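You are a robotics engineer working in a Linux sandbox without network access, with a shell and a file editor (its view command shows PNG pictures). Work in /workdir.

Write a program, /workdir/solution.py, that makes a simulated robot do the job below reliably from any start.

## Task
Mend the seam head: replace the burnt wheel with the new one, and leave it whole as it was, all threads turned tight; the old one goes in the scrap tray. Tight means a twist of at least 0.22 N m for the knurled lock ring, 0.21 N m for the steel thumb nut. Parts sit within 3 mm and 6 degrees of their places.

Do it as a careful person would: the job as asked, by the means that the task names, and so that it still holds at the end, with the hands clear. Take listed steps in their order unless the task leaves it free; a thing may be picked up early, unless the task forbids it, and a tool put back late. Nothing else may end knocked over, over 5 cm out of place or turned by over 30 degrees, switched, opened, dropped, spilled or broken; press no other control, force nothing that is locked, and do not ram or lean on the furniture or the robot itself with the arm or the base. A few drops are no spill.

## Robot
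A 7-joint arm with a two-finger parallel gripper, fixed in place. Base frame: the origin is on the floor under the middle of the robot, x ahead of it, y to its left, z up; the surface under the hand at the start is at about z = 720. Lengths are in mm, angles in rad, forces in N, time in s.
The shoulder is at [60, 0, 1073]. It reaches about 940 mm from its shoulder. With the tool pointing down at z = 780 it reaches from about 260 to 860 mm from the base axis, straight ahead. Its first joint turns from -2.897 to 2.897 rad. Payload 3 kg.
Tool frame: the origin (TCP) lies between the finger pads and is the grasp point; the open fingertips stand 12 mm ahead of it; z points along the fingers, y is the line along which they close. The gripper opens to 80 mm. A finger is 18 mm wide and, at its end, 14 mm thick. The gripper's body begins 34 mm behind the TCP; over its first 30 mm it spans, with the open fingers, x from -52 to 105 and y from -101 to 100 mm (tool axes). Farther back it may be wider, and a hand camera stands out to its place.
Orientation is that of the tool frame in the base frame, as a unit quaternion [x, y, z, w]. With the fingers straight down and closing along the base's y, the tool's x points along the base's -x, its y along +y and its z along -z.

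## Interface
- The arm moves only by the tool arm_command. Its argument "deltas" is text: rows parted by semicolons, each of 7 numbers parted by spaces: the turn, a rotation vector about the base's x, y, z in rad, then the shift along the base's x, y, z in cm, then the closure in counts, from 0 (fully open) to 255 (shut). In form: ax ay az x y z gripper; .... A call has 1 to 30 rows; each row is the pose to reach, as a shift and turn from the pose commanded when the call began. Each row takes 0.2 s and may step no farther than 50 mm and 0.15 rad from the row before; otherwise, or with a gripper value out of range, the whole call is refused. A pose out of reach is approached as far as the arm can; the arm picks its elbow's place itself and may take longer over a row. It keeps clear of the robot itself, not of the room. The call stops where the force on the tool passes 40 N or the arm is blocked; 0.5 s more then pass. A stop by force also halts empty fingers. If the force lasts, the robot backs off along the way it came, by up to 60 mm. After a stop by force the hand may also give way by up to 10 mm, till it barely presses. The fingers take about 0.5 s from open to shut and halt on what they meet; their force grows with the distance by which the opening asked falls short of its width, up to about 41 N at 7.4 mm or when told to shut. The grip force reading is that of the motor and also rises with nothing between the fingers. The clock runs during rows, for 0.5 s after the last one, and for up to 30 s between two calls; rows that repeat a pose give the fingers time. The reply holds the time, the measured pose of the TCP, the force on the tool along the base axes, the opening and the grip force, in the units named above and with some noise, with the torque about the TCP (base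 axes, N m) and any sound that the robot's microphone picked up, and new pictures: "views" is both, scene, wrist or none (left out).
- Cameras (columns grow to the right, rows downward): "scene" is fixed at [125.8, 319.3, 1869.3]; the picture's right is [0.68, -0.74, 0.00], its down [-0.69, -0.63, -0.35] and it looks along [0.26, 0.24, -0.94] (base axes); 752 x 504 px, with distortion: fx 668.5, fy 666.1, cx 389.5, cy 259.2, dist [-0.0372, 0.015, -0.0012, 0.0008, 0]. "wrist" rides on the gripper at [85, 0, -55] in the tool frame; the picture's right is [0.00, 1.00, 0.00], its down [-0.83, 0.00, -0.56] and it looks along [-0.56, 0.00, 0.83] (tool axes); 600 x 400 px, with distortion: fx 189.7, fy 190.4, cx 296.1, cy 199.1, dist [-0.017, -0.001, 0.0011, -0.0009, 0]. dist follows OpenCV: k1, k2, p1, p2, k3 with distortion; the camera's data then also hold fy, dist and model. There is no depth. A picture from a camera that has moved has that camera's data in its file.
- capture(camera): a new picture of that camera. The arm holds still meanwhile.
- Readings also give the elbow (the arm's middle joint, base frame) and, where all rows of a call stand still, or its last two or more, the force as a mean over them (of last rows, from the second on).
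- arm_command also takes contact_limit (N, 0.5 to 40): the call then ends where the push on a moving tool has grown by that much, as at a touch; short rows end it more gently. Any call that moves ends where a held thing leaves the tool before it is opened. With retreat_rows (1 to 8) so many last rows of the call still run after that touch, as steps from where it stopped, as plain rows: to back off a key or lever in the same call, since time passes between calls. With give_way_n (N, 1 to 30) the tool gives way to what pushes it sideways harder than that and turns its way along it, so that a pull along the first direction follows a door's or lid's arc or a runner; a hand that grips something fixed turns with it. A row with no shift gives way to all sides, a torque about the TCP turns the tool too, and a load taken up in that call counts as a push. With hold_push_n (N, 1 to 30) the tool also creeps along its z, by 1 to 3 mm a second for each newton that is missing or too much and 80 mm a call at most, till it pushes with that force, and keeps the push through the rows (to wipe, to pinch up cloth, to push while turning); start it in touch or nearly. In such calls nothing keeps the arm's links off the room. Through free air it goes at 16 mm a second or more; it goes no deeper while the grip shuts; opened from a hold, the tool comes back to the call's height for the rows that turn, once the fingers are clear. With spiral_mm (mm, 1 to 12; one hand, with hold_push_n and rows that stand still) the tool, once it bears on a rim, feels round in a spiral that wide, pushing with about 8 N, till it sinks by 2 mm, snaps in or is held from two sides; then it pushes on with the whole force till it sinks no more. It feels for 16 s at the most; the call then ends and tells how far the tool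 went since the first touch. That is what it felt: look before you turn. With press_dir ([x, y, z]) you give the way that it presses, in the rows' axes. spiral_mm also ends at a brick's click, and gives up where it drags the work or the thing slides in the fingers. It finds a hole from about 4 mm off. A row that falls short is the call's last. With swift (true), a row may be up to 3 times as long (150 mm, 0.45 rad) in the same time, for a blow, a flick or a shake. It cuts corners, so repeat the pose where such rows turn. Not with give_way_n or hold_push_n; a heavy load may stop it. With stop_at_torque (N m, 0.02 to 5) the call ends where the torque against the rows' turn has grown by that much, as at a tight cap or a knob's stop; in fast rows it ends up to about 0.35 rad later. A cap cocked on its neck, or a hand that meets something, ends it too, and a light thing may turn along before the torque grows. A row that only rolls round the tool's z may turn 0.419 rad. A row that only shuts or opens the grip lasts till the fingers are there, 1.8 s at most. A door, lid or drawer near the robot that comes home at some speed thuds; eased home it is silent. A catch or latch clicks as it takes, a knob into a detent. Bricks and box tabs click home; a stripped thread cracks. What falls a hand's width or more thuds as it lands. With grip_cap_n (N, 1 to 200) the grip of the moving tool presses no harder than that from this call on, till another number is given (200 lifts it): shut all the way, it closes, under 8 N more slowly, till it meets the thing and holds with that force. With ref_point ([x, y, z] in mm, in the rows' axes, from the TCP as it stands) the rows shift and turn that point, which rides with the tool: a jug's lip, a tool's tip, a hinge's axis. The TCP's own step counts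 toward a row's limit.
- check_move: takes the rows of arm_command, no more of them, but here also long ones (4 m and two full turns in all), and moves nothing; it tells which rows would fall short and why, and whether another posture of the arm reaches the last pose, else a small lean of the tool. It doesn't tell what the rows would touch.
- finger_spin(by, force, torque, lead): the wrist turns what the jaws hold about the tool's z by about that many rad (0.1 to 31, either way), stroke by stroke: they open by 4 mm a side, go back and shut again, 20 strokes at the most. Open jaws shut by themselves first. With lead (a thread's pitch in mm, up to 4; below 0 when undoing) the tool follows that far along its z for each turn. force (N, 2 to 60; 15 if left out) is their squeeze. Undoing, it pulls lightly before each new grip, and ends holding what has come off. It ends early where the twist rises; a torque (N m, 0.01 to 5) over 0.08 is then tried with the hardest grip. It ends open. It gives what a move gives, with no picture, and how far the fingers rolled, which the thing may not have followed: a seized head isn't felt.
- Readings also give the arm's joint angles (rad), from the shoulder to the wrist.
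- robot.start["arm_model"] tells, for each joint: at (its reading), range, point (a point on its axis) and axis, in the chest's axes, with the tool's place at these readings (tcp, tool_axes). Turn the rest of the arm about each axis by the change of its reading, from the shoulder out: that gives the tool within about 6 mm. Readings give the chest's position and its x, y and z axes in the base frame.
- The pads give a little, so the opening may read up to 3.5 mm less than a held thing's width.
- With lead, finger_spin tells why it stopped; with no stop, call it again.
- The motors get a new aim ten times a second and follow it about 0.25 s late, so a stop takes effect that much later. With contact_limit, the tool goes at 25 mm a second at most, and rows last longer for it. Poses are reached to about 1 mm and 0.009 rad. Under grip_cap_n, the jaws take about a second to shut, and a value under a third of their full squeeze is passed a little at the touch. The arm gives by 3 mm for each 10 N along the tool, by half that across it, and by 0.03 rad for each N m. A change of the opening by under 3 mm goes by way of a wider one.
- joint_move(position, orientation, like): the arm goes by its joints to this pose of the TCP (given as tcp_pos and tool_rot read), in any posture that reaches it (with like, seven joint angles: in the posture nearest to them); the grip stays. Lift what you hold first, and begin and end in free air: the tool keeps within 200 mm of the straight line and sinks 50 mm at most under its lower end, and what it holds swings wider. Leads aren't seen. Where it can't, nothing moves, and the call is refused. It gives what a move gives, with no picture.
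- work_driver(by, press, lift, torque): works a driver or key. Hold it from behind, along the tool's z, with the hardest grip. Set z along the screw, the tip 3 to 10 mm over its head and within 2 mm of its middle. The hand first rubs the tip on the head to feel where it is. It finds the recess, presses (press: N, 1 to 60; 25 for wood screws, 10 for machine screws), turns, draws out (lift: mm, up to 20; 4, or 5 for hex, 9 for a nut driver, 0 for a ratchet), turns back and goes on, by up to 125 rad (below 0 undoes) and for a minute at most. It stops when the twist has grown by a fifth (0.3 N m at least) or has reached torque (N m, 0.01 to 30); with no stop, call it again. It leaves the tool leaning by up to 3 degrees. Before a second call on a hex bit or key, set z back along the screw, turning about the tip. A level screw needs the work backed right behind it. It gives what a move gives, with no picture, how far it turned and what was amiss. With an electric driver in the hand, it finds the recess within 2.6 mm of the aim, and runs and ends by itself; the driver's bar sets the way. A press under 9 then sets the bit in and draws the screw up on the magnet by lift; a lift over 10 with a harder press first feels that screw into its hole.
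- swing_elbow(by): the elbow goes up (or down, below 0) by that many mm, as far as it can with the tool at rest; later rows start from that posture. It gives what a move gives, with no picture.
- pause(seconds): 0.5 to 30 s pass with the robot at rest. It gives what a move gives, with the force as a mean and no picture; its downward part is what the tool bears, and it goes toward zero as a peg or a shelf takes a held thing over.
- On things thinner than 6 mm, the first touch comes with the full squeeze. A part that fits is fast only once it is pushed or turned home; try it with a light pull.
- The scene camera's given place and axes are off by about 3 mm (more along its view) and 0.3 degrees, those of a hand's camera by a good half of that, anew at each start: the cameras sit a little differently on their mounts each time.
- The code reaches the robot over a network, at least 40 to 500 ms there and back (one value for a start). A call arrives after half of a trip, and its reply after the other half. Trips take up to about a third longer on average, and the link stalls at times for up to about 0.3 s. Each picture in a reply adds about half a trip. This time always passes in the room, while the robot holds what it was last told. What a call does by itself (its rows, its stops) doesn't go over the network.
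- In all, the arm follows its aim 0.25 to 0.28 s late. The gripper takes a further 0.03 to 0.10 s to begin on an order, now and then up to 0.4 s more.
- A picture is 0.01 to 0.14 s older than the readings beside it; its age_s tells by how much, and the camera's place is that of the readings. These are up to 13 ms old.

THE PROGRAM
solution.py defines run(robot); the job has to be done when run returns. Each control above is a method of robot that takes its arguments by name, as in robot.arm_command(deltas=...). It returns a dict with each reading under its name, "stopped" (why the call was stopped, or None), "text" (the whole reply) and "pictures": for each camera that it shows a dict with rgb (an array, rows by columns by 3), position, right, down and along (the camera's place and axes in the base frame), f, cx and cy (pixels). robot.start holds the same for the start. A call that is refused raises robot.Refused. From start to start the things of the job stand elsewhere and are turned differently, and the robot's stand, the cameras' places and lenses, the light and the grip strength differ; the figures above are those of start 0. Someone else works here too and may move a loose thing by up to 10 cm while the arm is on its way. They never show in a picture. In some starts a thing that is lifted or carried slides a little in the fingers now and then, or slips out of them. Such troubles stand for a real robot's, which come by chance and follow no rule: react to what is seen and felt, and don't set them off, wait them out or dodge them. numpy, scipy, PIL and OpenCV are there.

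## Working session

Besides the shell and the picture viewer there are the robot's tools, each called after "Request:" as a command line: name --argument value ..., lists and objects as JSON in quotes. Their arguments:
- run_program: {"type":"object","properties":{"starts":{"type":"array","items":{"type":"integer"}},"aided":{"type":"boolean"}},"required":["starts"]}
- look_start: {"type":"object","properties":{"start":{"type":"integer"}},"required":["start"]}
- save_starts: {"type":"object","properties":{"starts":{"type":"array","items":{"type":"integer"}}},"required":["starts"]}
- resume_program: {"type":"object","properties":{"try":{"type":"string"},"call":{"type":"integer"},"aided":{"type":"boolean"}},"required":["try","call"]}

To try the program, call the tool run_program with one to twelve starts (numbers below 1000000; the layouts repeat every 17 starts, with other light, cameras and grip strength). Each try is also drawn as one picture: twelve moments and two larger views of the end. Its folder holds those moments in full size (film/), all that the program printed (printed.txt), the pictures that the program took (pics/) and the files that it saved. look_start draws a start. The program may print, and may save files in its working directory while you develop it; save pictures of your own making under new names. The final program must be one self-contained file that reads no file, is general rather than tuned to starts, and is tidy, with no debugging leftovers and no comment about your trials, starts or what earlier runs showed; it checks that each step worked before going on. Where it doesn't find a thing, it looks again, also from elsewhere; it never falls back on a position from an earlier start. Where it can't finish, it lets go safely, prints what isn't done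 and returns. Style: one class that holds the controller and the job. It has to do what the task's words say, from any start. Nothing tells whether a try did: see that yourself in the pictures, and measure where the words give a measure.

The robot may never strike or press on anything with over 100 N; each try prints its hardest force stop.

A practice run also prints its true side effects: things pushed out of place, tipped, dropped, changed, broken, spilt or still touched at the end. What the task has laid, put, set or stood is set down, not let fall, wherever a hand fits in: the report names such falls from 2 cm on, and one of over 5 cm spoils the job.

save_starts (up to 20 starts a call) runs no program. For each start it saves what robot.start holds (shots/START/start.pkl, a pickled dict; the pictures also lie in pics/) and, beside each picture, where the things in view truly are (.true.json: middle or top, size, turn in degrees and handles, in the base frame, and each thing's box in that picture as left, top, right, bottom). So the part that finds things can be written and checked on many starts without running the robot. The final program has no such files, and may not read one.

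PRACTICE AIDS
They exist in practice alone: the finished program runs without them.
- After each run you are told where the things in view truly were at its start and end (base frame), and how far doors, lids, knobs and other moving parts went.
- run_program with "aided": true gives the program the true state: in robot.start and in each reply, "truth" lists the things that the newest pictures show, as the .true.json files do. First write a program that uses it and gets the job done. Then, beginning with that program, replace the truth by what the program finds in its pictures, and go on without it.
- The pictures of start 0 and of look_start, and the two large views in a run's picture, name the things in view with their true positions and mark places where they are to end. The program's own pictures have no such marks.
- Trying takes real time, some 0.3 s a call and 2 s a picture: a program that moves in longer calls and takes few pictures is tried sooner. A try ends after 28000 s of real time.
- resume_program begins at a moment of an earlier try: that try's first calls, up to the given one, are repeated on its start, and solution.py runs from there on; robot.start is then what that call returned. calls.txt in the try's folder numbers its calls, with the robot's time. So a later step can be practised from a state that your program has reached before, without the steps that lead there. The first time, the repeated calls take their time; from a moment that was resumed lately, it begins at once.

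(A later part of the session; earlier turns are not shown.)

```bash
cd /workdir; grep "stopped" runs/019_start2/log.txt | grep -v "lower \|torque grew" | sed 's/  */ /g' | cut -c1-420; ./lg 019_start2 276 295 330; ./lg 019_start2 310 318 330;  ./lg 019_start2 568 574 330; ./lg 019_start2 587 594 330; ./lg 019_start2 606 619
```

```text
390 845.1 fit/screw/regrip [649.3 -0.8 849.2 149.9 0.4] e [-1.4 -0.5 1.1 -7.6 0.4] F [-0.6, -0.1, 1.1] Tz -0.01 w 54.5 0.1 stopped in row 8: the force on the tool passed its limit at 40 N (the readings are from after the stop); the commanded pose is now the measured one
401 864.8 take_off/close_on/jaws [651. 0.4 847.9 22.6 0.3] e [-0.5 0.4 -0.4 0. 0.1] F [0.4, 0.9, 0.3] Tz -0.01 w 54.5 0.0 stopped in row 1: the force on the tool passed its limit at 40 N (the readings are from after the stop); the commanded pose is now the measured one
411 880.0 take_off/close_on/jaws [650.5 0.1 847.8 22.6 -0.1] e [-0.6 0.1 -0.5 -0. 0.1] F [0.2, -0.1, -0.3] Tz 0.02 w 40.2 33.7 stopped in row 1: the force on the tool passed its limit at 40 N (the readings are from after the stop); the commanded pose is now the measured one
449 987.5 fit/screw/regrip [650.3 -0.6 847.6 47. 0.2] e [ -0.4 -0.3 -0.7 -110.5 0.2] F [0.9, 0.6, 0.3] Tz 0.02 w 54.2 0.1 stopped in row 4: the force on the tool passed its limit at 40 N (the readings are from after the stop); the commanded pose is now the measured one
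463 1015.1 take_off/unscrew/regrip [651. -0.3 847.8 53. -0.4] e [ 0.3 0. -1.4 30.5 -0.4] F [0.1, 0.4, -0.4] Tz 0.03 w 54.1 0.1 stopped in row 8: the force on the tool passed its limit at 40 N (the readings are from after the stop); the commanded pose is now the measured one
592 1292.7 fit [649.8 84.6 904.7 68. -0.4] e [-0.2 0.6 -5.2 0. -0.1] F [-0.6, 0.8, 1.1] Tz -0.01 w 27.4 33.8 the tool went since the first touch: [0.0, 0.0, 0.0] stopped in row 1: it sank and bears again, or is held from two sides; the commanded pose is now the measured one
637 1409.4 fit [650.2 -84.7 904.5 67.4 0.1] e [-0.9 -0.1 -5.6 0. 0.2] F [1.1, 0.2, 0.3] Tz -0.01 w 27.5 34.3 the tool went since the first touch: [-0.7, 0.0, -5.2] stopped in row 1: it sank and bears again, or is held from two sides; the commanded pose is now the measured one
276 616.1 pick_up/close_on/jaws [665.6 197.3 745.7 164. 45.1] e [-0.5 -1.3 0.7 0.4 0.1] F [0.9,0.8,-0.8] Tz -0.02 w 45.4 34.0
277 618.7 pick_up/lift/rise [666.9 197. 941.7 164.1 45.1] e [0.8 -1.6 1.2 0.4 0.1] F [1.0,-0.5,-5.3] Tz -0.03 w 45.4 33.9
279 621.1 fit/travel [650. -2.7 940.1 180.4 45.1] e [1.5 -2.4 -0.4 0.1 0. ] F [-0.3,0.6,-5.4] Tz 0.0 w 45.4 34.1 q [-0.309,0.297,0.246,2.058,-2.787,-0.01,-0.464]
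280 622.2 fit/travel [650. -1.2 928.2 180.7 45.2] e [1.5 -0.9 0.5 0.3 0.1] F [0.2,2.1,-4.9] Tz -0.07 w 45.4 33.7 q [-0.377,0.323,0.314,2.07,-2.759,0.023,-0.515]
 PIC 11 wrist fit/see_grip/see_grip
 GRIP new wheel (array([-0.33,-1.42,-0.25,-0.01,0. ]),(0.926605504587156)) namespace(offset=array([-16.76,1.41,19.23]),turn=(1.5905333515056985),lean=(0.7858030389536637)) err [0.84 -0.65 0.76] yaw 0.6 tilt 0
282 624.4 fit [649.5 0.3 916.1 181.5 45.1] e [0.6 -0.8 0.1 0.3 0. ] F [0.4,1.1,-5.4] Tz 0.02 w 45.4 33.3
283 631.3 fit/lower [648.3 1.3 826.8 181.5 45.1] e [-0.6 0.2 0.8 0.3 0. ] F [0.5,0.4,-5.9] Tz -0.01 w 45.4 33.8
284 632.7 fit/lower [648.7 1. 826. 181.6 45.1] e [-0.2 -0.1 24. 0.5 0. ] F [-0.7,-1.3,-5.0] Tz -0.01 w 45.4 34.1 ST 2
285 634.1 fit/lower [648.4 0.4 825. 181.6 45.1] e [-0.5 -0.7 23. 0.5 0. ] F [-1.1,-2.9,-5.1] Tz -0.05 w 45.4 34.6 ST 3
286 636.0 fit/lower [648.6 0. 819.4 181.2 45. ] e [-0.3 -1.1 17.4 0. 0. ] F [0.4,-1.9,-5.6] Tz 0.0 w 45.4 33.7 ST 5
287 637.4 fit/lower [649.1 0.2 817.9 181.3 45. ] e [0.2 -0.9 15.9 0.2 0. ] F [-0.3,-0.7,-6.5] Tz 0.01 w 45.4 34.0 ST 3
288 639.0 fit/lower [648.8 0.4 815.4 181.3 45.2] e [-0.1 -0.7 13.4 0.2 0.2] F [-0.1,-1.1,-4.8] Tz 0.0 w 45.3 34.5 ST 4
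289 640.5 fit/lower [648.7 0.6 812.5 181.3 45. ] e [-0.2 -0.5 10.5 0.1 0. ] F [1.8,-2.2,-6.8] Tz 0.01 w 45.3 33.9 ST 3
290 642.1 fit/lower [648.7 0.4 811.4 181.3 45.2] e [-0.2 -0.7 9.4 0.1 0.2] F [-0.3,-3.0,-5.7] Tz -0.04 w 45.3 33.8 ST 3
291 643.4 fit/lower [649. -0. 810. 180.8 45. ] e [0.1 -1.1 8. -0.4 0. ] F [-2.5,-3.7,-5.2] Tz -0.03 w 45.3 34.2 ST 2
292 645.0 fit/lower [648.9 0.2 808.9 181. 45. ] e [0. -0.9 6.9 -0.1 0. ] F [0.4,-3.5,-4.3] Tz 0.01 w 45.3 34.4 ST 3
293 646.5 fit/lower [649.2 0.3 806.4 181. 45. ] e [0.3 -0.8 4.4 -0.1 0. ] F [-2.5,-1.5,-6.5] Tz 0.01 w 45.3 34.6 ST 3
294 648.0 fit/lower [649.2 0.4 806.3 181.2 45. ] e [0.3 -0.7 4.3 0. 0. ] F [-1.3,-0.2,-6.4] Tz -0.02 w 45.3 33.8 ST 3
295 649.6 fit/jaws [649.9 1.5 807.2 181.2 45. ] e [0.7 1.1 0.9 0.1 0. ] F [-0.9,-0.3,-1.0] Tz -0.01 w 58.3 0.1
311 676.3 fit [646. 1.4 907.6 180.2 45. ] e [-0.7 1.1 0.3 -0.2 0. ] F [-0.4,-0.2,-1.3] Tz 0.0 w 51.3 34.2
312 681.4 fit/lower [646.9 0.3 850.8 180.2 45. ] e [0.2 -0. 32.5 -0.2 0. ] F [-1.9,-4.1,-1.3] Tz -0.03 w 51.3 34.0 ST 21
313 684.4 fit/lower [646.7 0.4 835. 180.3 45.2] e [0. 0.1 19.7 -0.2 0.2] F [1.3,-4.0,-1.7] Tz -0.02 w 51.3 34.2 ST 10
314 686.5 fit/lower [646.2 0.4 827.4 180.8 45.2] e [-0.5 0.1 12.1 0.4 0.2] F [1.6,-2.8,-1.1] Tz 0.01 w 51.3 33.9 ST 6
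315 688.1 fit/lower [646.5 0.6 824.5 180.7 45.2] e [-0.2 0.3 9.2 0.2 0.2] F [1.5,-2.9,-2.2] Tz 0.0 w 51.3 33.9 ST 4
316 690.2 fit/lower [646.4 0.2 819.1 180.2 44.9] e [-0.3 -0.1 3.8 -0.2 -0.1] F [2.5,-3.3,-0.3] Tz -0.03 w 51.3 33.9 ST 5
317 691.6 fit/lower [646.6 0.3 818.9 180.4 45. ] e [-0.1 -0. 3.6 -0. 0. ] F [-1.4,-3.4,0.1] Tz 0.0 w 51.3 33.8 ST 2
318 693.2 fit/jaws [646. 1.7 817.9 180.4 45. ] e [-0.6 1.4 -1. 0. 0. ] F [0.8,-0.2,-0.1] Tz 0.0 w 64.3 0.1
568 1252.0 fit/travel [648.6 -1.1 926.2 89.7 -0.2] e [-2.1 -1.9 -1.5 -0.4 0.1] F [-0.3,-1.1,-2.2] Tz -0.03 w 29.8 34.1 q [-0.529,0.353,0.546,2.058,-0.246,0.796,-1.401]
 PIC 23 wrist fit/see_grip/see_grip
 GRIP bearing bridge (array([0.71,0.36,0.11,0. ,-0. ]),(0.9578947368421052)) namespace(offset=array([0.83,-0.71,15.07]),turn=(1.5717976721478488),lean=(-0.003340576672466494)) err [0.28 0.13 0.12] yaw -0.4 tilt 0
570 1254.4 fit [650.5 0.4 915. 89.7 -0.3] e [0.6 -0.1 -0.6 -0.4 -0.1] F [-0.1,0.0,-2.2] Tz 0.01 w 29.8 33.9
571 1258.2 fit/lower [649.7 0.9 882.9 89.7 -0.3] e [-0.2 0.4 4.3 -0.4 -0.1] F [-0.6,-0.6,-2.1] Tz -0.06 w 29.8 34.0 ST 13
572 1259.7 fit/lower [650.2 1.1 882.8 90.1 -0.3] e [0.3 0.6 4.2 0. -0.1] F [-0.4,0.5,-0.5] Tz 0.05 w 29.8 34.0 ST 3
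573 1260.8 fit/jaws [650.3 -0.1 882.7 90.1 -0.2] e [0.1 -1.2 -0.1 0. 0.1] F [0.6,1.1,-0.5] Tz 0.02 w 45.9 0.1
574 1262.3 fit/rise [648.9 0.4 939.8 90.1 -0.2] e [-1.3 -0.7 -0.7 0. 0.1] F [-0.7,-0.2,0.4] Tz 0.01 w 45.9 0.1
===== left thumb nut fit call 574 t 1262.3 17:34:18
587 1281.0 fit/travel [651.2 85.9 931. 68. -0.3] e [0.8 1.7 1. 0.2 -0.1] F [-0.6,0.4,-2.2] Tz -0.01 w 27.4 34.0 q [-0.45,0.384,0.621,2.023,-0.297,0.817,-0.845]
 PIC 25 wrist fit/see_grip/see_grip
 GRIP left thumb nut (array([0.54,0. ,0.02,-0. ,-0. ]),(0.9)) namespace(offset=array([-0.65,-0.5 ,17.48]),turn=(2.752989068517422),lean=(-0.00605642864902572)) err [0.98 0.41 0.52] yaw 44.2 tilt 0
589 1283.3 fit [650.5 84. 917.4 68. -0.3] e [0.6 -0.2 -0.6 0.2 -0. ] F [-0.6,0.2,-1.1] Tz -0.02 w 27.4 33.9
590 1285.1 fit/lower [650.5 83.9 909.9 68. -0.3] e [0.6 -0.3 9.6 0.2 -0. ] F [-0.9,0.6,-1.1] Tz 0.01 w 27.4 34.7 ST 5
591 1286.7 fit/lower [650. 84. 909.9 68. -0.3] e [0.1 -0.2 9.6 0.2 -0. ] F [0.4,-0.8,-0.4] Tz 0.0 w 27.4 33.7 ST 3
592 1292.7 fit [649.8 84.6 904.7 68. -0.4] e [-0.2 0.6 -5.2 0. -0.1] F [-0.6,0.8,1.1] Tz -0.01 w 27.4 33.8 the tool went since the first touch: [0.0,0.0,0.0] ST 1: it sank and bears again,or is held from two sides; the commanded pose is now the measured one
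593 1294.0 fit/lower [649.8 84.6 904.7 68. -0.4] e [0. 0. 4.4 0.2 -0.1] F [-0.1,0.2,0.3] Tz 0.02 w 27.4 33.6 ST 2
594 1296.9 fit/screw/regrip [650.6 84.7 904.5 157.3 0.1] e [-0. 0. 0.2 -0.2 0.1] F [1.5,1.5,0.3] Tz 0.04 w 27.5 33.9
606 1343.3 fit/screw/regrip [651.2 84.5 900.1 157.4 0.1] e [0.6 -0.2 0.5 -0.1 0.1] F [0.3,-0.2,1.5] Tz 0.04 w 27.1 34.1
607 1346.4 fit/screw/wind [649.5 86.1 899.4 -67.8 0. ] e [-1.1 1.4 0.6 -0.3 0. ] F [-2.1,4.0,0.0] Tz 0.07 w 27.2 33.9
608 1351.1 fit/screw/regrip [650.8 84.6 898.3 157.5 -0.1] e [0.2 -0.1 -0.5 0. -0.1] F [0.9,0.6,-0.3] Tz 0.0 w 27.5 34.0
609 1354.2 fit/screw/wind [649.5 86. 897.4 -68.2 -0.1] e [-1.1 1.3 -0.6 -0.7 -0.1] F [-5.9,1.4,0.0] Tz -0.04 w 27.5 34.3
610 1358.7 fit/screw/regrip [651.1 84.6 898.5 157.3 0.1] e [0.5 -0.1 0.5 -0.2 0.1] F [-0.3,2.4,-0.6] Tz 0.04 w 27.2 34.0
611 1363.8 fit/screw/wind [649.7 86. 897.6 -68. 0.1] e [-0.9 1.3 0.3 -0.5 0.1] F [-3.6,3.8,0.1] Tz 0.01 w 27.2 33.7
612 1368.5 fit/screw/regrip [650.9 84.7 897.2 157.5 0.2] e [0.3 0. -0.1 0. 0.2] F [-1.0,-1.4,0.3] Tz 0.0 w 27.5 33.5
613 1372.5 fit/screw/wind [649.3 84.7 896.5 11.3 0.1] e [-1.3 0. -0.5 78.7 0.1] F [-0.9,-0.9,0.3] Tz -0.08 w 27.5 34.0 ST 16: the torque grew by the 
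614 1373.7 fit/screw/wind [649.3 84.8 896.5 9.4 0.2] e [-1.3 0.1 -0.5 0.4 0.2] F [-2.6,-1.0,2.3] Tz 0.17 w 27.5 33.7
615 1375.0 fit/screw/wind [649.3 84.8 896.5 7.3 0.2] e [-1.3 0.1 -0.5 0.7 0.2] F [-1.7,-1.3,1.5] Tz 0.13 w 27.5 34.3
616 1376.3 fit/screw/wind [649.3 84.8 896.5 4.8 0.3] e [-1.3 0.1 -0.5 0.4 0.3] F [-2.9,0.4,0.2] Tz 0.39 w 27.5 34.3
617 1377.6 fit/screw/wind [649.4 84.9 896.5 2.9 0.3] e [-1.2 0.2 -0.5 0.8 0.3] F [-3.3,0.5,1.0] Tz 0.4 w 27.5 34.5
618 1379.3 fit/jaws [649.4 84.9 896.5 2.8 0.3] e [-1.2 0.2 -0.5 0.7 0.3] F [-0.6,-0.4,-0.3] Tz 0.01 w 42.6 0.1
619 1380.6 fit/rise [650.7 82.4 939.4 2.2 0.3] e [0.1 -2.3 -1.1 0.1 0.3] F [0.1,-1.2,0.4] Tz -0.03 w 42.6 0.0
===== right thumb nut fit call 619 t 1380.6 17:36:44
```

```bash
cd /workdir && wc -l core.py devwrap.py && sed -n 1,450p core.py
```

```text
  866 core.py
   66 devwrap.py
  932 total
"""Replaces the burnt wheel of a seam welder head and builds the head up again.

Lengths are in mm and angles in rad, in the base frame. A thing's pose is (x, y, z of its foot,
yaw). A stance of the tool is (x, y, z, yaw, lean), the lean being about the fingers' closing line.
The head's own axes point away from the robot, along the bridge, and up from the table.
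"""
from types import SimpleNamespace

import cv2
import numpy as np
from numpy.linalg import norm
from scipy import ndimage
from scipy.optimize import least_squares
from scipy.spatial.transform import Rotation

DEG = np.pi / 180
RISE, TURN, TILT = np.eye(5)[2:]
LEAN = 45 * DEG     # keeps the palm off the spindle while the fingers reach down along it
POST = 85           # from the spindle to each post
PALM = 34           # from the TCP back to the palm
CLEAR = 220         # height of the TCP at which a held part passes over the head
OPEN = 80
TIGHT = 0.36        # N m aimed at, well over what either thread needs
SNUG = 0.27         # N m that will do where the fingers can give no more
TRIES = 6
CELL = 5
MAP_REACH = 600

# Hue (shifted so that red doesn't wrap), saturation and value: lowest and highest.
COLOURS = {
    'yellow': ((38, 110, 50), (54, 255, 255)),
    'red': ((8, 125, 35), (25, 255, 255)),
    'copper': ((24, 25, 40), (52, 255, 255)),
    'brass': ((28, 25, 35), (58, 255, 255)),
    'brown': ((0, 25, 0), (42, 210, 150)),
    'steel': ((0, 0, 45), (180, 75, 255)),
    'black': ((0, 0, 0), (180, 110, 130)),
}

# half, radius, height: the footprint, a rectangle widened all round, and how tall it stands.
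# rims (radius, z, y) and frames (half x, half y, z): the edges that show from above.
# seat, pin: heights of the foot when fitted and of the tip of the pin that it goes over.
# roll, lean, step: the tool's attitude for fitting it, and the turns of the grasp that serve as well.
# hold, gap, width: the TCP's height over the foot, the opening to come down with, and that when held.
# pitch, thread: the lead and the length of its thread.
KINDS = {
    'nut': dict(colour='steel', radius=15, height=18, rims=[(14.85, 18, 0), (4.7, 18, 0)], seat=159, pin=172,
                roll=67.5 * DEG, step=45 * DEG, hold=17.5, gap=42, width=(25, 31.5), pitch=1.25, thread=7.3),
    'bridge': dict(colour='yellow', half=(15, 100), height=12, frames=[(15, 100, 12)],
                   rims=[(6.7, 12, 0), (4.8, 12, POST), (4.8, 12, -POST)], seat=147, pin=172,
                   roll=90 * DEG, step=180 * DEG, hold=14.5, gap=46, width=(26, 32)),
    'swivel': dict(colour='brass', radius=17, height=24, rims=[(13.85, 24, 0), (7, 24, 0)], seat=122, pin=162,
                   roll=90 * DEG, hold=16, gap=48, width=(26, 36)),
    'ring': dict(colour='black', radius=22, height=15, rims=[(21.9, 15, 0), (9.2, 15, 0)], seat=103, pin=162,
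                 roll=112.5 * DEG, step=45 * DEG, hold=19, gap=54, width=(37.5, 45.5), pitch=1.5, thread=9),
    'washer': dict(colour='red', radius=20, height=9, rims=[(19.9, 9, 0), (9.2, 9, 0)], seat=94, pin=162,
                   lean=LEAN, hold=16.5, gap=50, width=(36, 42)),
    'flange': dict(colour='steel', radius=26, height=12, rims=[(25.9, 12, 0), (9.3, 12, 0)], seat=82, pin=162,
                   lean=LEAN, hold=16.5, gap=64, width=(48, 54)),
    'wheel': dict(colour='copper', radius=44.5, height=22, rims=[(44.5, 6.5, 0), (22.9, 22, 0)],
                  frames=[(10.3, 10.3, 22)], seat=60, pin=162,
                  lean=LEAN, step=90 * DEG, hold=24.5, gap=58, width=(42, 48)),
    'tray': dict(colour='red', half=(75, 65), height=25, frames=[(75, 65, 25)]),
}
PLAIN = dict(half=(0, 0), radius=0, rims=[], frames=[], roll=180 * DEG, lean=0, step=15 * DEG, thread=0)
TRAY_FLOOR = 4


def attitude(stance):
    return Rotation.from_euler('ZY', stance[3:]) * Rotation.from_quat([0, 1, 0, 0])


def fold(angle, period=2 * np.pi):
    """The angle less the nearest whole number of periods."""
    return (angle + period / 2) % period - period / 2


def placed(points, pose):
    """Points given in a thing's own axes, in the base frame."""
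    return np.asarray(points) @ Rotation.from_euler('z', pose[3]).as_matrix().T + pose[:3]


def lattice(*ticks):
    return np.stack(np.meshgrid(*ticks, indexing='ij'), -1)


def circle(radius, z, y=0.0, x=0.0):
    """Edge points, each paired with one a little farther along the edge."""
    angles = np.linspace(0, 2 * np.pi, int(np.clip(3 * radius, 16, 64)), endpoint=False)[:, None] + [0, 0.01]
    return np.stack([x + radius * np.cos(angles), y + radius * np.sin(angles), np.full_like(angles, z)], -1)


def rectangle(half_x, half_y, z):
    """Edge points, each paired with one a little farther along the edge."""
    corners = np.array([[half_x, half_y, z], [-half_x, half_y, z], [-half_x, -half_y, z], [half_x, -half_y, z]])
    sides = []
    for start, end in zip(corners, np.roll(corners, -1, 0)):
        shares = np.linspace(0.1, 0.9, int(np.clip(norm(end - start) / 5, 8, 32)))[:, None] + [0, 0.001]
        sides.append(start + shares[..., None] * (end - start))
    return np.concatenate(sides)


def block_distance(points, pose, half, radius, height):
    """Distance of points from an upright block with rounded corners; below zero inside it."""
    local = (points - pose[:3]) @ Rotation.from_euler('z', pose[3]).as_matrix()
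    over = np.abs(local[..., :2]) - half
    aside = norm(np.maximum(over, 0), axis=-1) + np.minimum(over.max(-1), 0) - radius
    above = local[..., 2] - height
    return np.hypot(np.maximum(aside, 0), np.maximum(above, 0)) + np.minimum(np.maximum(aside, above), 0)


def hand_points(gap):
    """Points on the fingers, palm, camera and wrist, in tool axes."""
    sides = np.array([-1, 1])
    across = np.linspace(-101, 101, 15)
    pieces = [lattice([-9, 9], sides * (gap / 2 + 14), [12, -8]), lattice([-10, 10], sides * (gap / 2 + 26), [-25]),
              lattice([-18, 0, 18], across, [-PALM]), lattice([-30, 30], across, [-50, -95]),
              lattice([-52], np.linspace(-45, 45, 7), [-45, -70, -95]),
              lattice(np.linspace(55, 110, 5), [-24, -8, 8, 24], [-46, -85])]
    pieces += [circle(58, z)[::4, 0] for z in (-110, -160, -210, -260)]
    return np.concatenate([piece.reshape(-1, 3) for piece in pieces])


def coloured(rgb, colour):
    hsv = cv2.cvtColor(rgb, cv2.COLOR_RGB2HSV)
    hsv[..., 0] = (hsv[..., 0] + 20) % 180
    return (cv2.inRange(hsv, *COLOURS[colour]) > 0).astype(np.float32)


def local_mean(values, seen, kernel, weights=1):
    """The mean under a kernel, of what is seen; it fades where most of the kernel is hidden."""
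    def spread(image, pattern):
        return cv2.filter2D(image.astype(np.float32), -1, pattern.astype(np.float32), borderType=cv2.BORDER_CONSTANT)
    return spread(values * seen, kernel * weights) / np.maximum(spread(seen, kernel), 0.6 * kernel.sum())


def nearest_edges(rgb, pixels, normals, reach):
    """For each pixel the edge that lies near it along its normal, and how clear that is (0 to 1)."""
    ticks = np.arange(-reach - 2, reach + 2.01, 0.25)
    spots = (pixels[:, None] + ticks[:, None] * normals[:, None]).astype(np.float32)
    profiles = cv2.remap(rgb.astype(np.float32), spots, None, cv2.INTER_CUBIC, borderMode=cv2.BORDER_REPLICATE)
    slopes = 4 * norm(ndimage.gaussian_filter1d(profiles, 2.5, axis=1, order=1), axis=2)
    peaks = (slopes > np.roll(slopes, 1, 1)) & (slopes >= np.roll(slopes, -1, 1)) & (np.abs(ticks) <= reach)
    best = (np.sqrt(slopes) * peaks * np.exp(-(ticks / reach) ** 2)).argmax(1).clip(1, len(ticks) - 2)
    before, top, after = (slopes[np.arange(len(best)), best + k] for k in (-1, 0, 1))
    shifts = ticks[best] + np.clip((before - after) / np.minimum(before - 2 * top + after, -1e-6), -1, 1) / 8
    return pixels + shifts[:, None] * normals, np.clip((top - 3) / 12, 0, 1) * peaks.any(1)


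class SeamHeadRepair:
    """The controller and the job.

    InterruptedError breaks off one attempt at moving a part; RuntimeError ends the job.
    """

    def __init__(self, robot):
        self.robot = robot
        self.now = robot.start
        self.shoulder = np.array(robot.start['arm_model']['point'][0][:2])
        self.gap = OPEN
        self.held = self.grip = None
        self.mount = np.zeros(6)
        self.head = self.room = None
        self.read_tool(self.bearing(self.now['tcp_pos']) + 45 * DEG)
        self.sync()
        self.stack = [self.thing('clamp flange', 'flange'), self.thing('fibre washer', 'washer'),
                      self.thing('knurled lock ring', 'ring'), self.thing('water swivel', 'swivel'),
                      self.thing('bearing bridge', 'bridge'), self.thing('left thumb nut', 'nut', side=POST),
                      self.thing('right thumb nut', 'nut', side=-POST)]
        self.bridge = self.stack[4]
        self.burnt = self.thing('burnt wheel', 'wheel', colour='brown')
        self.wheel = self.thing('new wheel', 'wheel')
        self.tray = self.thing('scrap tray', 'tray')
        self.things = [*self.stack, self.burnt, self.wheel, self.tray]

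    @staticmethod
    def thing(name, kind, side=0, **changes):
        thing = SimpleNamespace(**{**PLAIN, **KINDS[kind], **changes}, name=name, kind=kind, side=side,
                                pose=None, on_pin=False, lowest=-np.inf)
        thing.outline = np.concatenate([circle(*rim) for rim in thing.rims]
                                       + [rectangle(*frame) for frame in thing.frames])
        return thing

    # ---- moving ----

    def bearing(self, place):
        return np.arctan2(place[1] - self.shoulder[1], place[0] - self.shoulder[0])

    def read_tool(self, near_yaw):
        self.tool_rot = Rotation.from_quat(self.now['tool_rot'])
        yaw, lean, _ = (self.tool_rot * attitude(np.zeros(5)).inv()).as_euler('ZYX')
        self.tool = np.array([*self.now['tcp_pos'], near_yaw + fold(yaw - near_yaw), lean])

    def sync(self):
        """Counts the next rows from where the tool truly is."""
        self.aim, self.aim_rot = self.tool, self.tool_rot

    def rows_text(self, rows):
        lines = []
        for stance, gap in rows:
            span = stance - self.aim
            turn = (attitude(stance) * self.aim_rot.inv()).as_rotvec()
            if turn[2] * span[3] < -1:
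                turn *= 1 - 2 * np.pi / norm(turn)
            numbers = [*turn, *span[:3] / 10]
            lines.append(' '.join(f'{n:.5f}' for n in numbers) + f' {round(255 * (1 - gap / OPEN))}')
        return '; '.join(lines)

    def send(self, rows, **options):
        """Runs rows of (stance, gap) and tells whether they all ran."""
        last, self.gap = rows[-1]
        self.now = self.robot.arm_command(deltas=self.rows_text(rows), **options)
        self.read_tool((self.aim[3] + last[3]) / 2)
        whole = not self.now['stopped'] and 'out of reach' not in self.now['text']
        if whole and 'hold_push_n' not in options:
            self.aim, self.aim_rot = last, attitude(last)
        else:
            self.sync()
        if self.held and self.now['gripper_width'] < self.held.width[0] / 2:
            part, self.held = self.held, None
            self.note_slip(part)
            raise InterruptedError(f'the {part.name} slipped out')
        return whole

    @staticmethod
    def path(start, goal, gap, stride=45, swing=0.13):
        span = goal - start
        count = int(np.ceil(max(norm(span[:3]) / stride, norm(span[3:]) / swing, 1)))
        return [(start + span * k / count, gap) for k in range(1, count + 1)]

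    def follow(self, rows, **options):
        return all(self.send(rows[k:k + 30], **options) for k in range(0, len(rows), 30))

    def move(self, goal, stride=45, **options):
        return self.follow(self.path(self.aim, goal, self.gap, stride), **options)

    def roll(self, goal, gap, swing=0.4, then=(), **options):
        """Turns about the upright tool's axis, in long rows where the robot takes them."""
        start = np.array([*goal[:2], max(self.aim[2], goal[2] - 1), self.aim[3], 0])
        try:
            return self.follow([(start, gap), *self.path(start, goal, gap, swing=swing), *then], **options)
        except self.robot.Refused:
            return self.follow([(start, gap), *self.path(start, goal, gap), *then], **options)

    def jaws(self, gap):
        if gap != self.gap or gap and abs(gap - self.now['gripper_width']) > 3:
            self.send([(self.aim, gap)])

    def in_reach(self, *stances):
        try:
            reply = self.robot.check_move(deltas=self.rows_text([(stance, self.gap) for stance in stances]))
        except self.robot.Refused:
            return False
        return 'fall short' not in reply['text']

    def aloft(self, stance):
        return stance + max(self.head[2] + CLEAR - stance[2], 0) * RISE

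    def route(self, goal):
        """Stances that lead over everything to above the goal, such that the goal is then in reach."""
        start, end = self.aloft(self.aim), self.aloft(goal)
        upright = [start - start[4] * TILT, end - end[4] * TILT, end]
        routes = [[end], upright] if min(start[4], end[4]) > 0.1 else [upright]
        return next((stances for stances in routes if self.in_reach(start, *stances, goal)), None)

    def raise_elbow(self):
        """Brings the elbow back up where it has sunk far out to one side."""
        elbow = np.array(self.now['elbow'])
        aside = norm(elbow[:2] - self.shoulder) * np.sin(self.bearing(elbow) - self.bearing(self.tool))
        if abs(aside) > 200 and abs(self.aim[4]) < 0.1:
            self.now = self.robot.swing_elbow(by=250)
            self.read_tool(self.aim[3])
            self.sync()

    def rise(self):
        goal = self.aloft(self.aim)
        if goal[2] > self.aim[2] + 3 and not any(self.move(goal, stride=25) for _ in range(3)):
            raise RuntimeError('the hand is stuck')

    def travel(self, goal, above=0):
        """Goes up, across and down to so far above the goal."""
        self.rise()
        self.raise_elbow()
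        hover = goal + above * RISE
        stances = self.route(goal) or [self.aloft(goal)]
        if hover[2] >= stances[-1][2]:
            stances.pop()
        for stance in [*stances, hover]:
            if np.abs(stance - self.aim).max() > 0.01 and not self.move(stance):
                raise InterruptedError('the arm was stopped on its way')

    def lower(self, goal, stride=4):
        """Comes down by feel; tells whether it got there. A touch counts once it is felt twice."""
        for _ in range(12):
            height = self.tool[2]
            if self.move(goal, stride=stride, contact_limit=5):
                return True
            if height - self.tool[2] < 0.6:
                break
            stride = 2
        return False

    # ---- seeing ----

    def look(self, camera='wrist'):
        return self.prepare(self.robot.capture(camera=camera)['pictures'][camera], camera)

    def prepare(self, picture, camera):
        """Adds to a picture the mask of what the hand leaves in view."""
        picture = dict(picture, wrist=camera == 'wrist', rgb=np.ascontiguousarray(picture['rgb'], np.uint8))
        picture['clear'] = np.pad(np.ones(np.array(picture['rgb'].shape[:2]) - 6, np.uint8), 3)
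        if picture['wrist']:
            inner = self.now['gripper_width'] / 2 - 1
            for side in (-1, 1):
                tip = lattice([-10, 10], side * np.array([inner, inner + 16]), [13, -10])
                root = lattice([-11, 11], side * np.array([inner + 4, inner + 28]), [-25, -40])
                self.blot(picture, self.tool_rot.apply(np.reshape([tip, root], (-1, 3))) + self.tool[:3])
            brim = self.project(picture, self.tool_rot.apply([18, 0, 2 - PALM]) + self.tool[:3])
            picture['clear'][int(brim[1]):] = 0
        return picture

    def blot(self, picture, points):
        cv2.fillConvexPoly(picture['clear'], cv2.convexHull(self.project(picture, points).astype(np.int32)), 0)

    def project(self, picture, points, mount=None):
        local = (points - np.array(picture['position'])) @ np.array([picture[k] for k in ('right', 'down', 'along')]).T
        if picture['wrist']:
            mount = self.mount if mount is None else mount
            local = (local - mount[:3]) @ Rotation.from_rotvec(mount[3:]).as_matrix()
        depth = np.maximum(local[..., 2], norm(local[..., :2], axis=-1) / 2.5 + 1e-6)
        x, y = local[..., 0] / depth, local[..., 1] / depth
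        k1, k2, p1, p2, k3 = picture.get('dist', np.zeros(5))
        r2 = x * x + y * y
        gain = 1 + r2 * (k1 + r2 * (k2 + r2 * k3))
        column = picture['f'] * (x * gain + 2 * p1 * x * y + p2 * (r2 + 2 * x * x)) + picture['cx']
        row = picture.get('fy', picture['f']) * (y * gain + 2 * p2 * x * y + p1 * (r2 + 2 * y * y)) + picture['cy']
        return np.stack([column, row], -1)

    def plan_view(self, picture, centre, reach, step):
        """The picture laid on a level plane: the plane's points, their colours and which are seen."""
        ticks = np.arange(-reach, reach + step / 2, step)
        points = lattice(ticks, ticks, [0])[:, :, 0] + centre[:3]
        pixels = self.project(picture, points).astype(np.float32)
        return (points, cv2.remap(picture['rgb'], pixels, None, cv2.INTER_LINEAR),
                cv2.remap(picture['clear'], pixels, None, cv2.INTER_NEAREST))

    def match_round(self, picture, thing, near, reach):
        """Rates the places round about by the thing's two rims and its colour between them."""
        step = 1.0 if reach < 200 else 1.5
        (outer, *_), (inner, *_) = thing.rims
        ticks = np.arange(-int(outer / step) - 2, int(outer / step) + 3) * step
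        offsets = ticks[:, None] + 1j * ticks
        distance, doubled = np.abs(offsets), 2 * np.angle(offsets)
        score = 0
        for (radius, z, _), share in zip(thing.rims[::-1], (0.3, 0.7)):
            points, view, seen = self.plan_view(picture, near[:3] + [0, 0, z], reach + outer, step)
            smooth = cv2.GaussianBlur(np.sqrt(view.astype(np.float32)), (0, 0), 0.8)
            slope = np.gradient(smooth, axis=0) + 1j * np.gradient(smooth, axis=1)
            grain = (slope ** 2).sum(2) / ((np.abs(slope) ** 2).sum(2) + 0.03)
            band = np.clip(1 - np.abs(distance - radius) / step, 0, 1)
            score += share * (local_mean(grain.real, seen, band, np.cos(doubled))
                              + local_mean(grain.imag, seen, band, np.sin(doubled)))
        paint = local_mean(coloured(view, thing.colour), seen, (distance > inner + 1) & (distance < outer - 1))
        return points, score * np.clip(2 * paint, 0, 1), np.full(score.shape, near[3])

    def match_block(self, picture, thing, near, reach):
        """Rates the places round about by how well the thing's colour fills its top and no more."""
        step = 3
        size = norm(thing.half) + 15
        points, view, seen = self.plan_view(picture, near[:3] + [0, 0, thing.height], reach + size, step)
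        paint = coloured(view, thing.colour)
        ticks = np.arange(-int(size / step), int(size / step) + 1) * step
        yaws = near[3] + np.arange(-90, 90, 3) * DEG
        scores = []
        for yaw in yaws:
            outside = block_distance(lattice(ticks, ticks, [0])[:, :, 0], np.array([0, 0, 0, yaw]), thing.half, 0, 99)
            scores.append(local_mean(paint, seen, (outside < 0) & (outside > -20))
                          - 0.6 * local_mean(paint, seen, (outside > 0) & (outside < 12)))
        return points, np.max(scores, 0), yaws[np.argmax(scores, 0)]

    def spot(self, picture, thing, near, reach):
        """The likeliest pose of a thing within reach of a pose, and its score (up to 1)."""
        match = self.match_round if thing.radius else self.match_block
        points, scores, yaws = match(picture, thing, near, reach)
        allowed = norm(points[..., :2] - near[:2], axis=-1) <= reach
        for other in self.things:
            if other is not thing and other.kind == thing.kind and other.pose is not None:
                allowed &= norm(points[..., :2] - other.pose[:2], axis=-1) > 10
        best = np.unravel_index(np.argmax(scores * allowed), scores.shape)
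        pose = np.array([*points[best][:2], near[2], yaws[best]])
        return pose, scores[best] * allowed[best]

    def fit_edges(self, pictures, model, guess, spread, reaches, start=None):
        """Fits values such that model(values), an outline and a camera mount, meets the pictures' edges.

        Also gives the share of the outline in view that then lies on an edge.
        """
        values = guess if start is None else start
        for reach in reaches:
            found, in_view = [], 0
            for picture in pictures:
                pixels = self.project(picture, *model(values))
                normals = (pixels[:, 1] - pixels[:, 0])[:, ::-1] * [-1, 1]
                normals /= norm(normals, axis=1, keepdims=True) + 1e-9
                edges, weights = nearest_edges(picture['rgb'], pixels[:, 0], normals, reach)
                seen = cv2.remap(picture['clear'], pixels.astype(np.float32), None, cv2.INTER_NEAREST)[:, 0]
                found.append((picture, edges, normals, weights * seen))
                in_view += int(seen.sum())
            weights = np.concatenate([entry[3] for entry in found])

            def misses(trial):
                outline, mount = model(trial)
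                return np.concatenate([((self.project(picture, outline[:, 0], mount) - edges) * normals).sum(1)
                                       for picture, edges, normals, _ in found])

            def costs(trial):
                scaled = misses(trial) / max(0.3, reach / 5)
                return np.append(0.5 * weights * np.sign(scaled) * np.sqrt(np.log1p(scaled ** 2)),
                                 (trial - guess) / spread)

            values = least_squares(costs, values, x_scale=spread, max_nfev=12).x
        return values, ((np.abs(misses(values)) < 1) & (weights > 0.1)).sum() / max(in_view, 1)

    def locate(self, picture, thing, near, reach):
        """Finds a resting thing in a picture and notes its pose; tells whether it was there."""
        pose, score = self.spot(picture, thing, near, reach)
        if score < (0.6 if thing.radius else 0.5):
            return False

        def fit(yaw):
            return self.fit_edges([picture], lambda v: (placed(thing.outline, v), None), np.append(pose[:3], yaw),
                                  np.array([3, 3, 0.01, 0.3 if thing.frames else 1e-4]), (4, 2.5, 1.5))

        turns = np.arange(0, 90, 22.5) * DEG if thing is self.wheel else [0]
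        thing.pose, _ = max((fit(pose[3] + turn) for turn in turns), key=lambda result: result[1])
        return True

    def lookouts(self, near):
        """Pictures of the table from one place after another."""
        facing = self.bearing(near)
        for forward, left, turn in ((-40, 0, 0), (-120, 0, 90), (-80, 180, 0), (-80, -180, 0), (-200, 0, 0)):
            place = placed([forward, left, 0], np.array([*near[:2], self.head[2] + CLEAR + 70, facing]))
            out = place[:2] - self.shoulder
            place[:2] = self.shoulder + out * np.clip(norm(out), 340, 700) / norm(out)
            try:
                self.travel(np.array([*place, self.bearing(place) + turn * DEG, 0]))
            except InterruptedError:
                continue
            yield self.look_past_load()
            yield self.look('scene')
```

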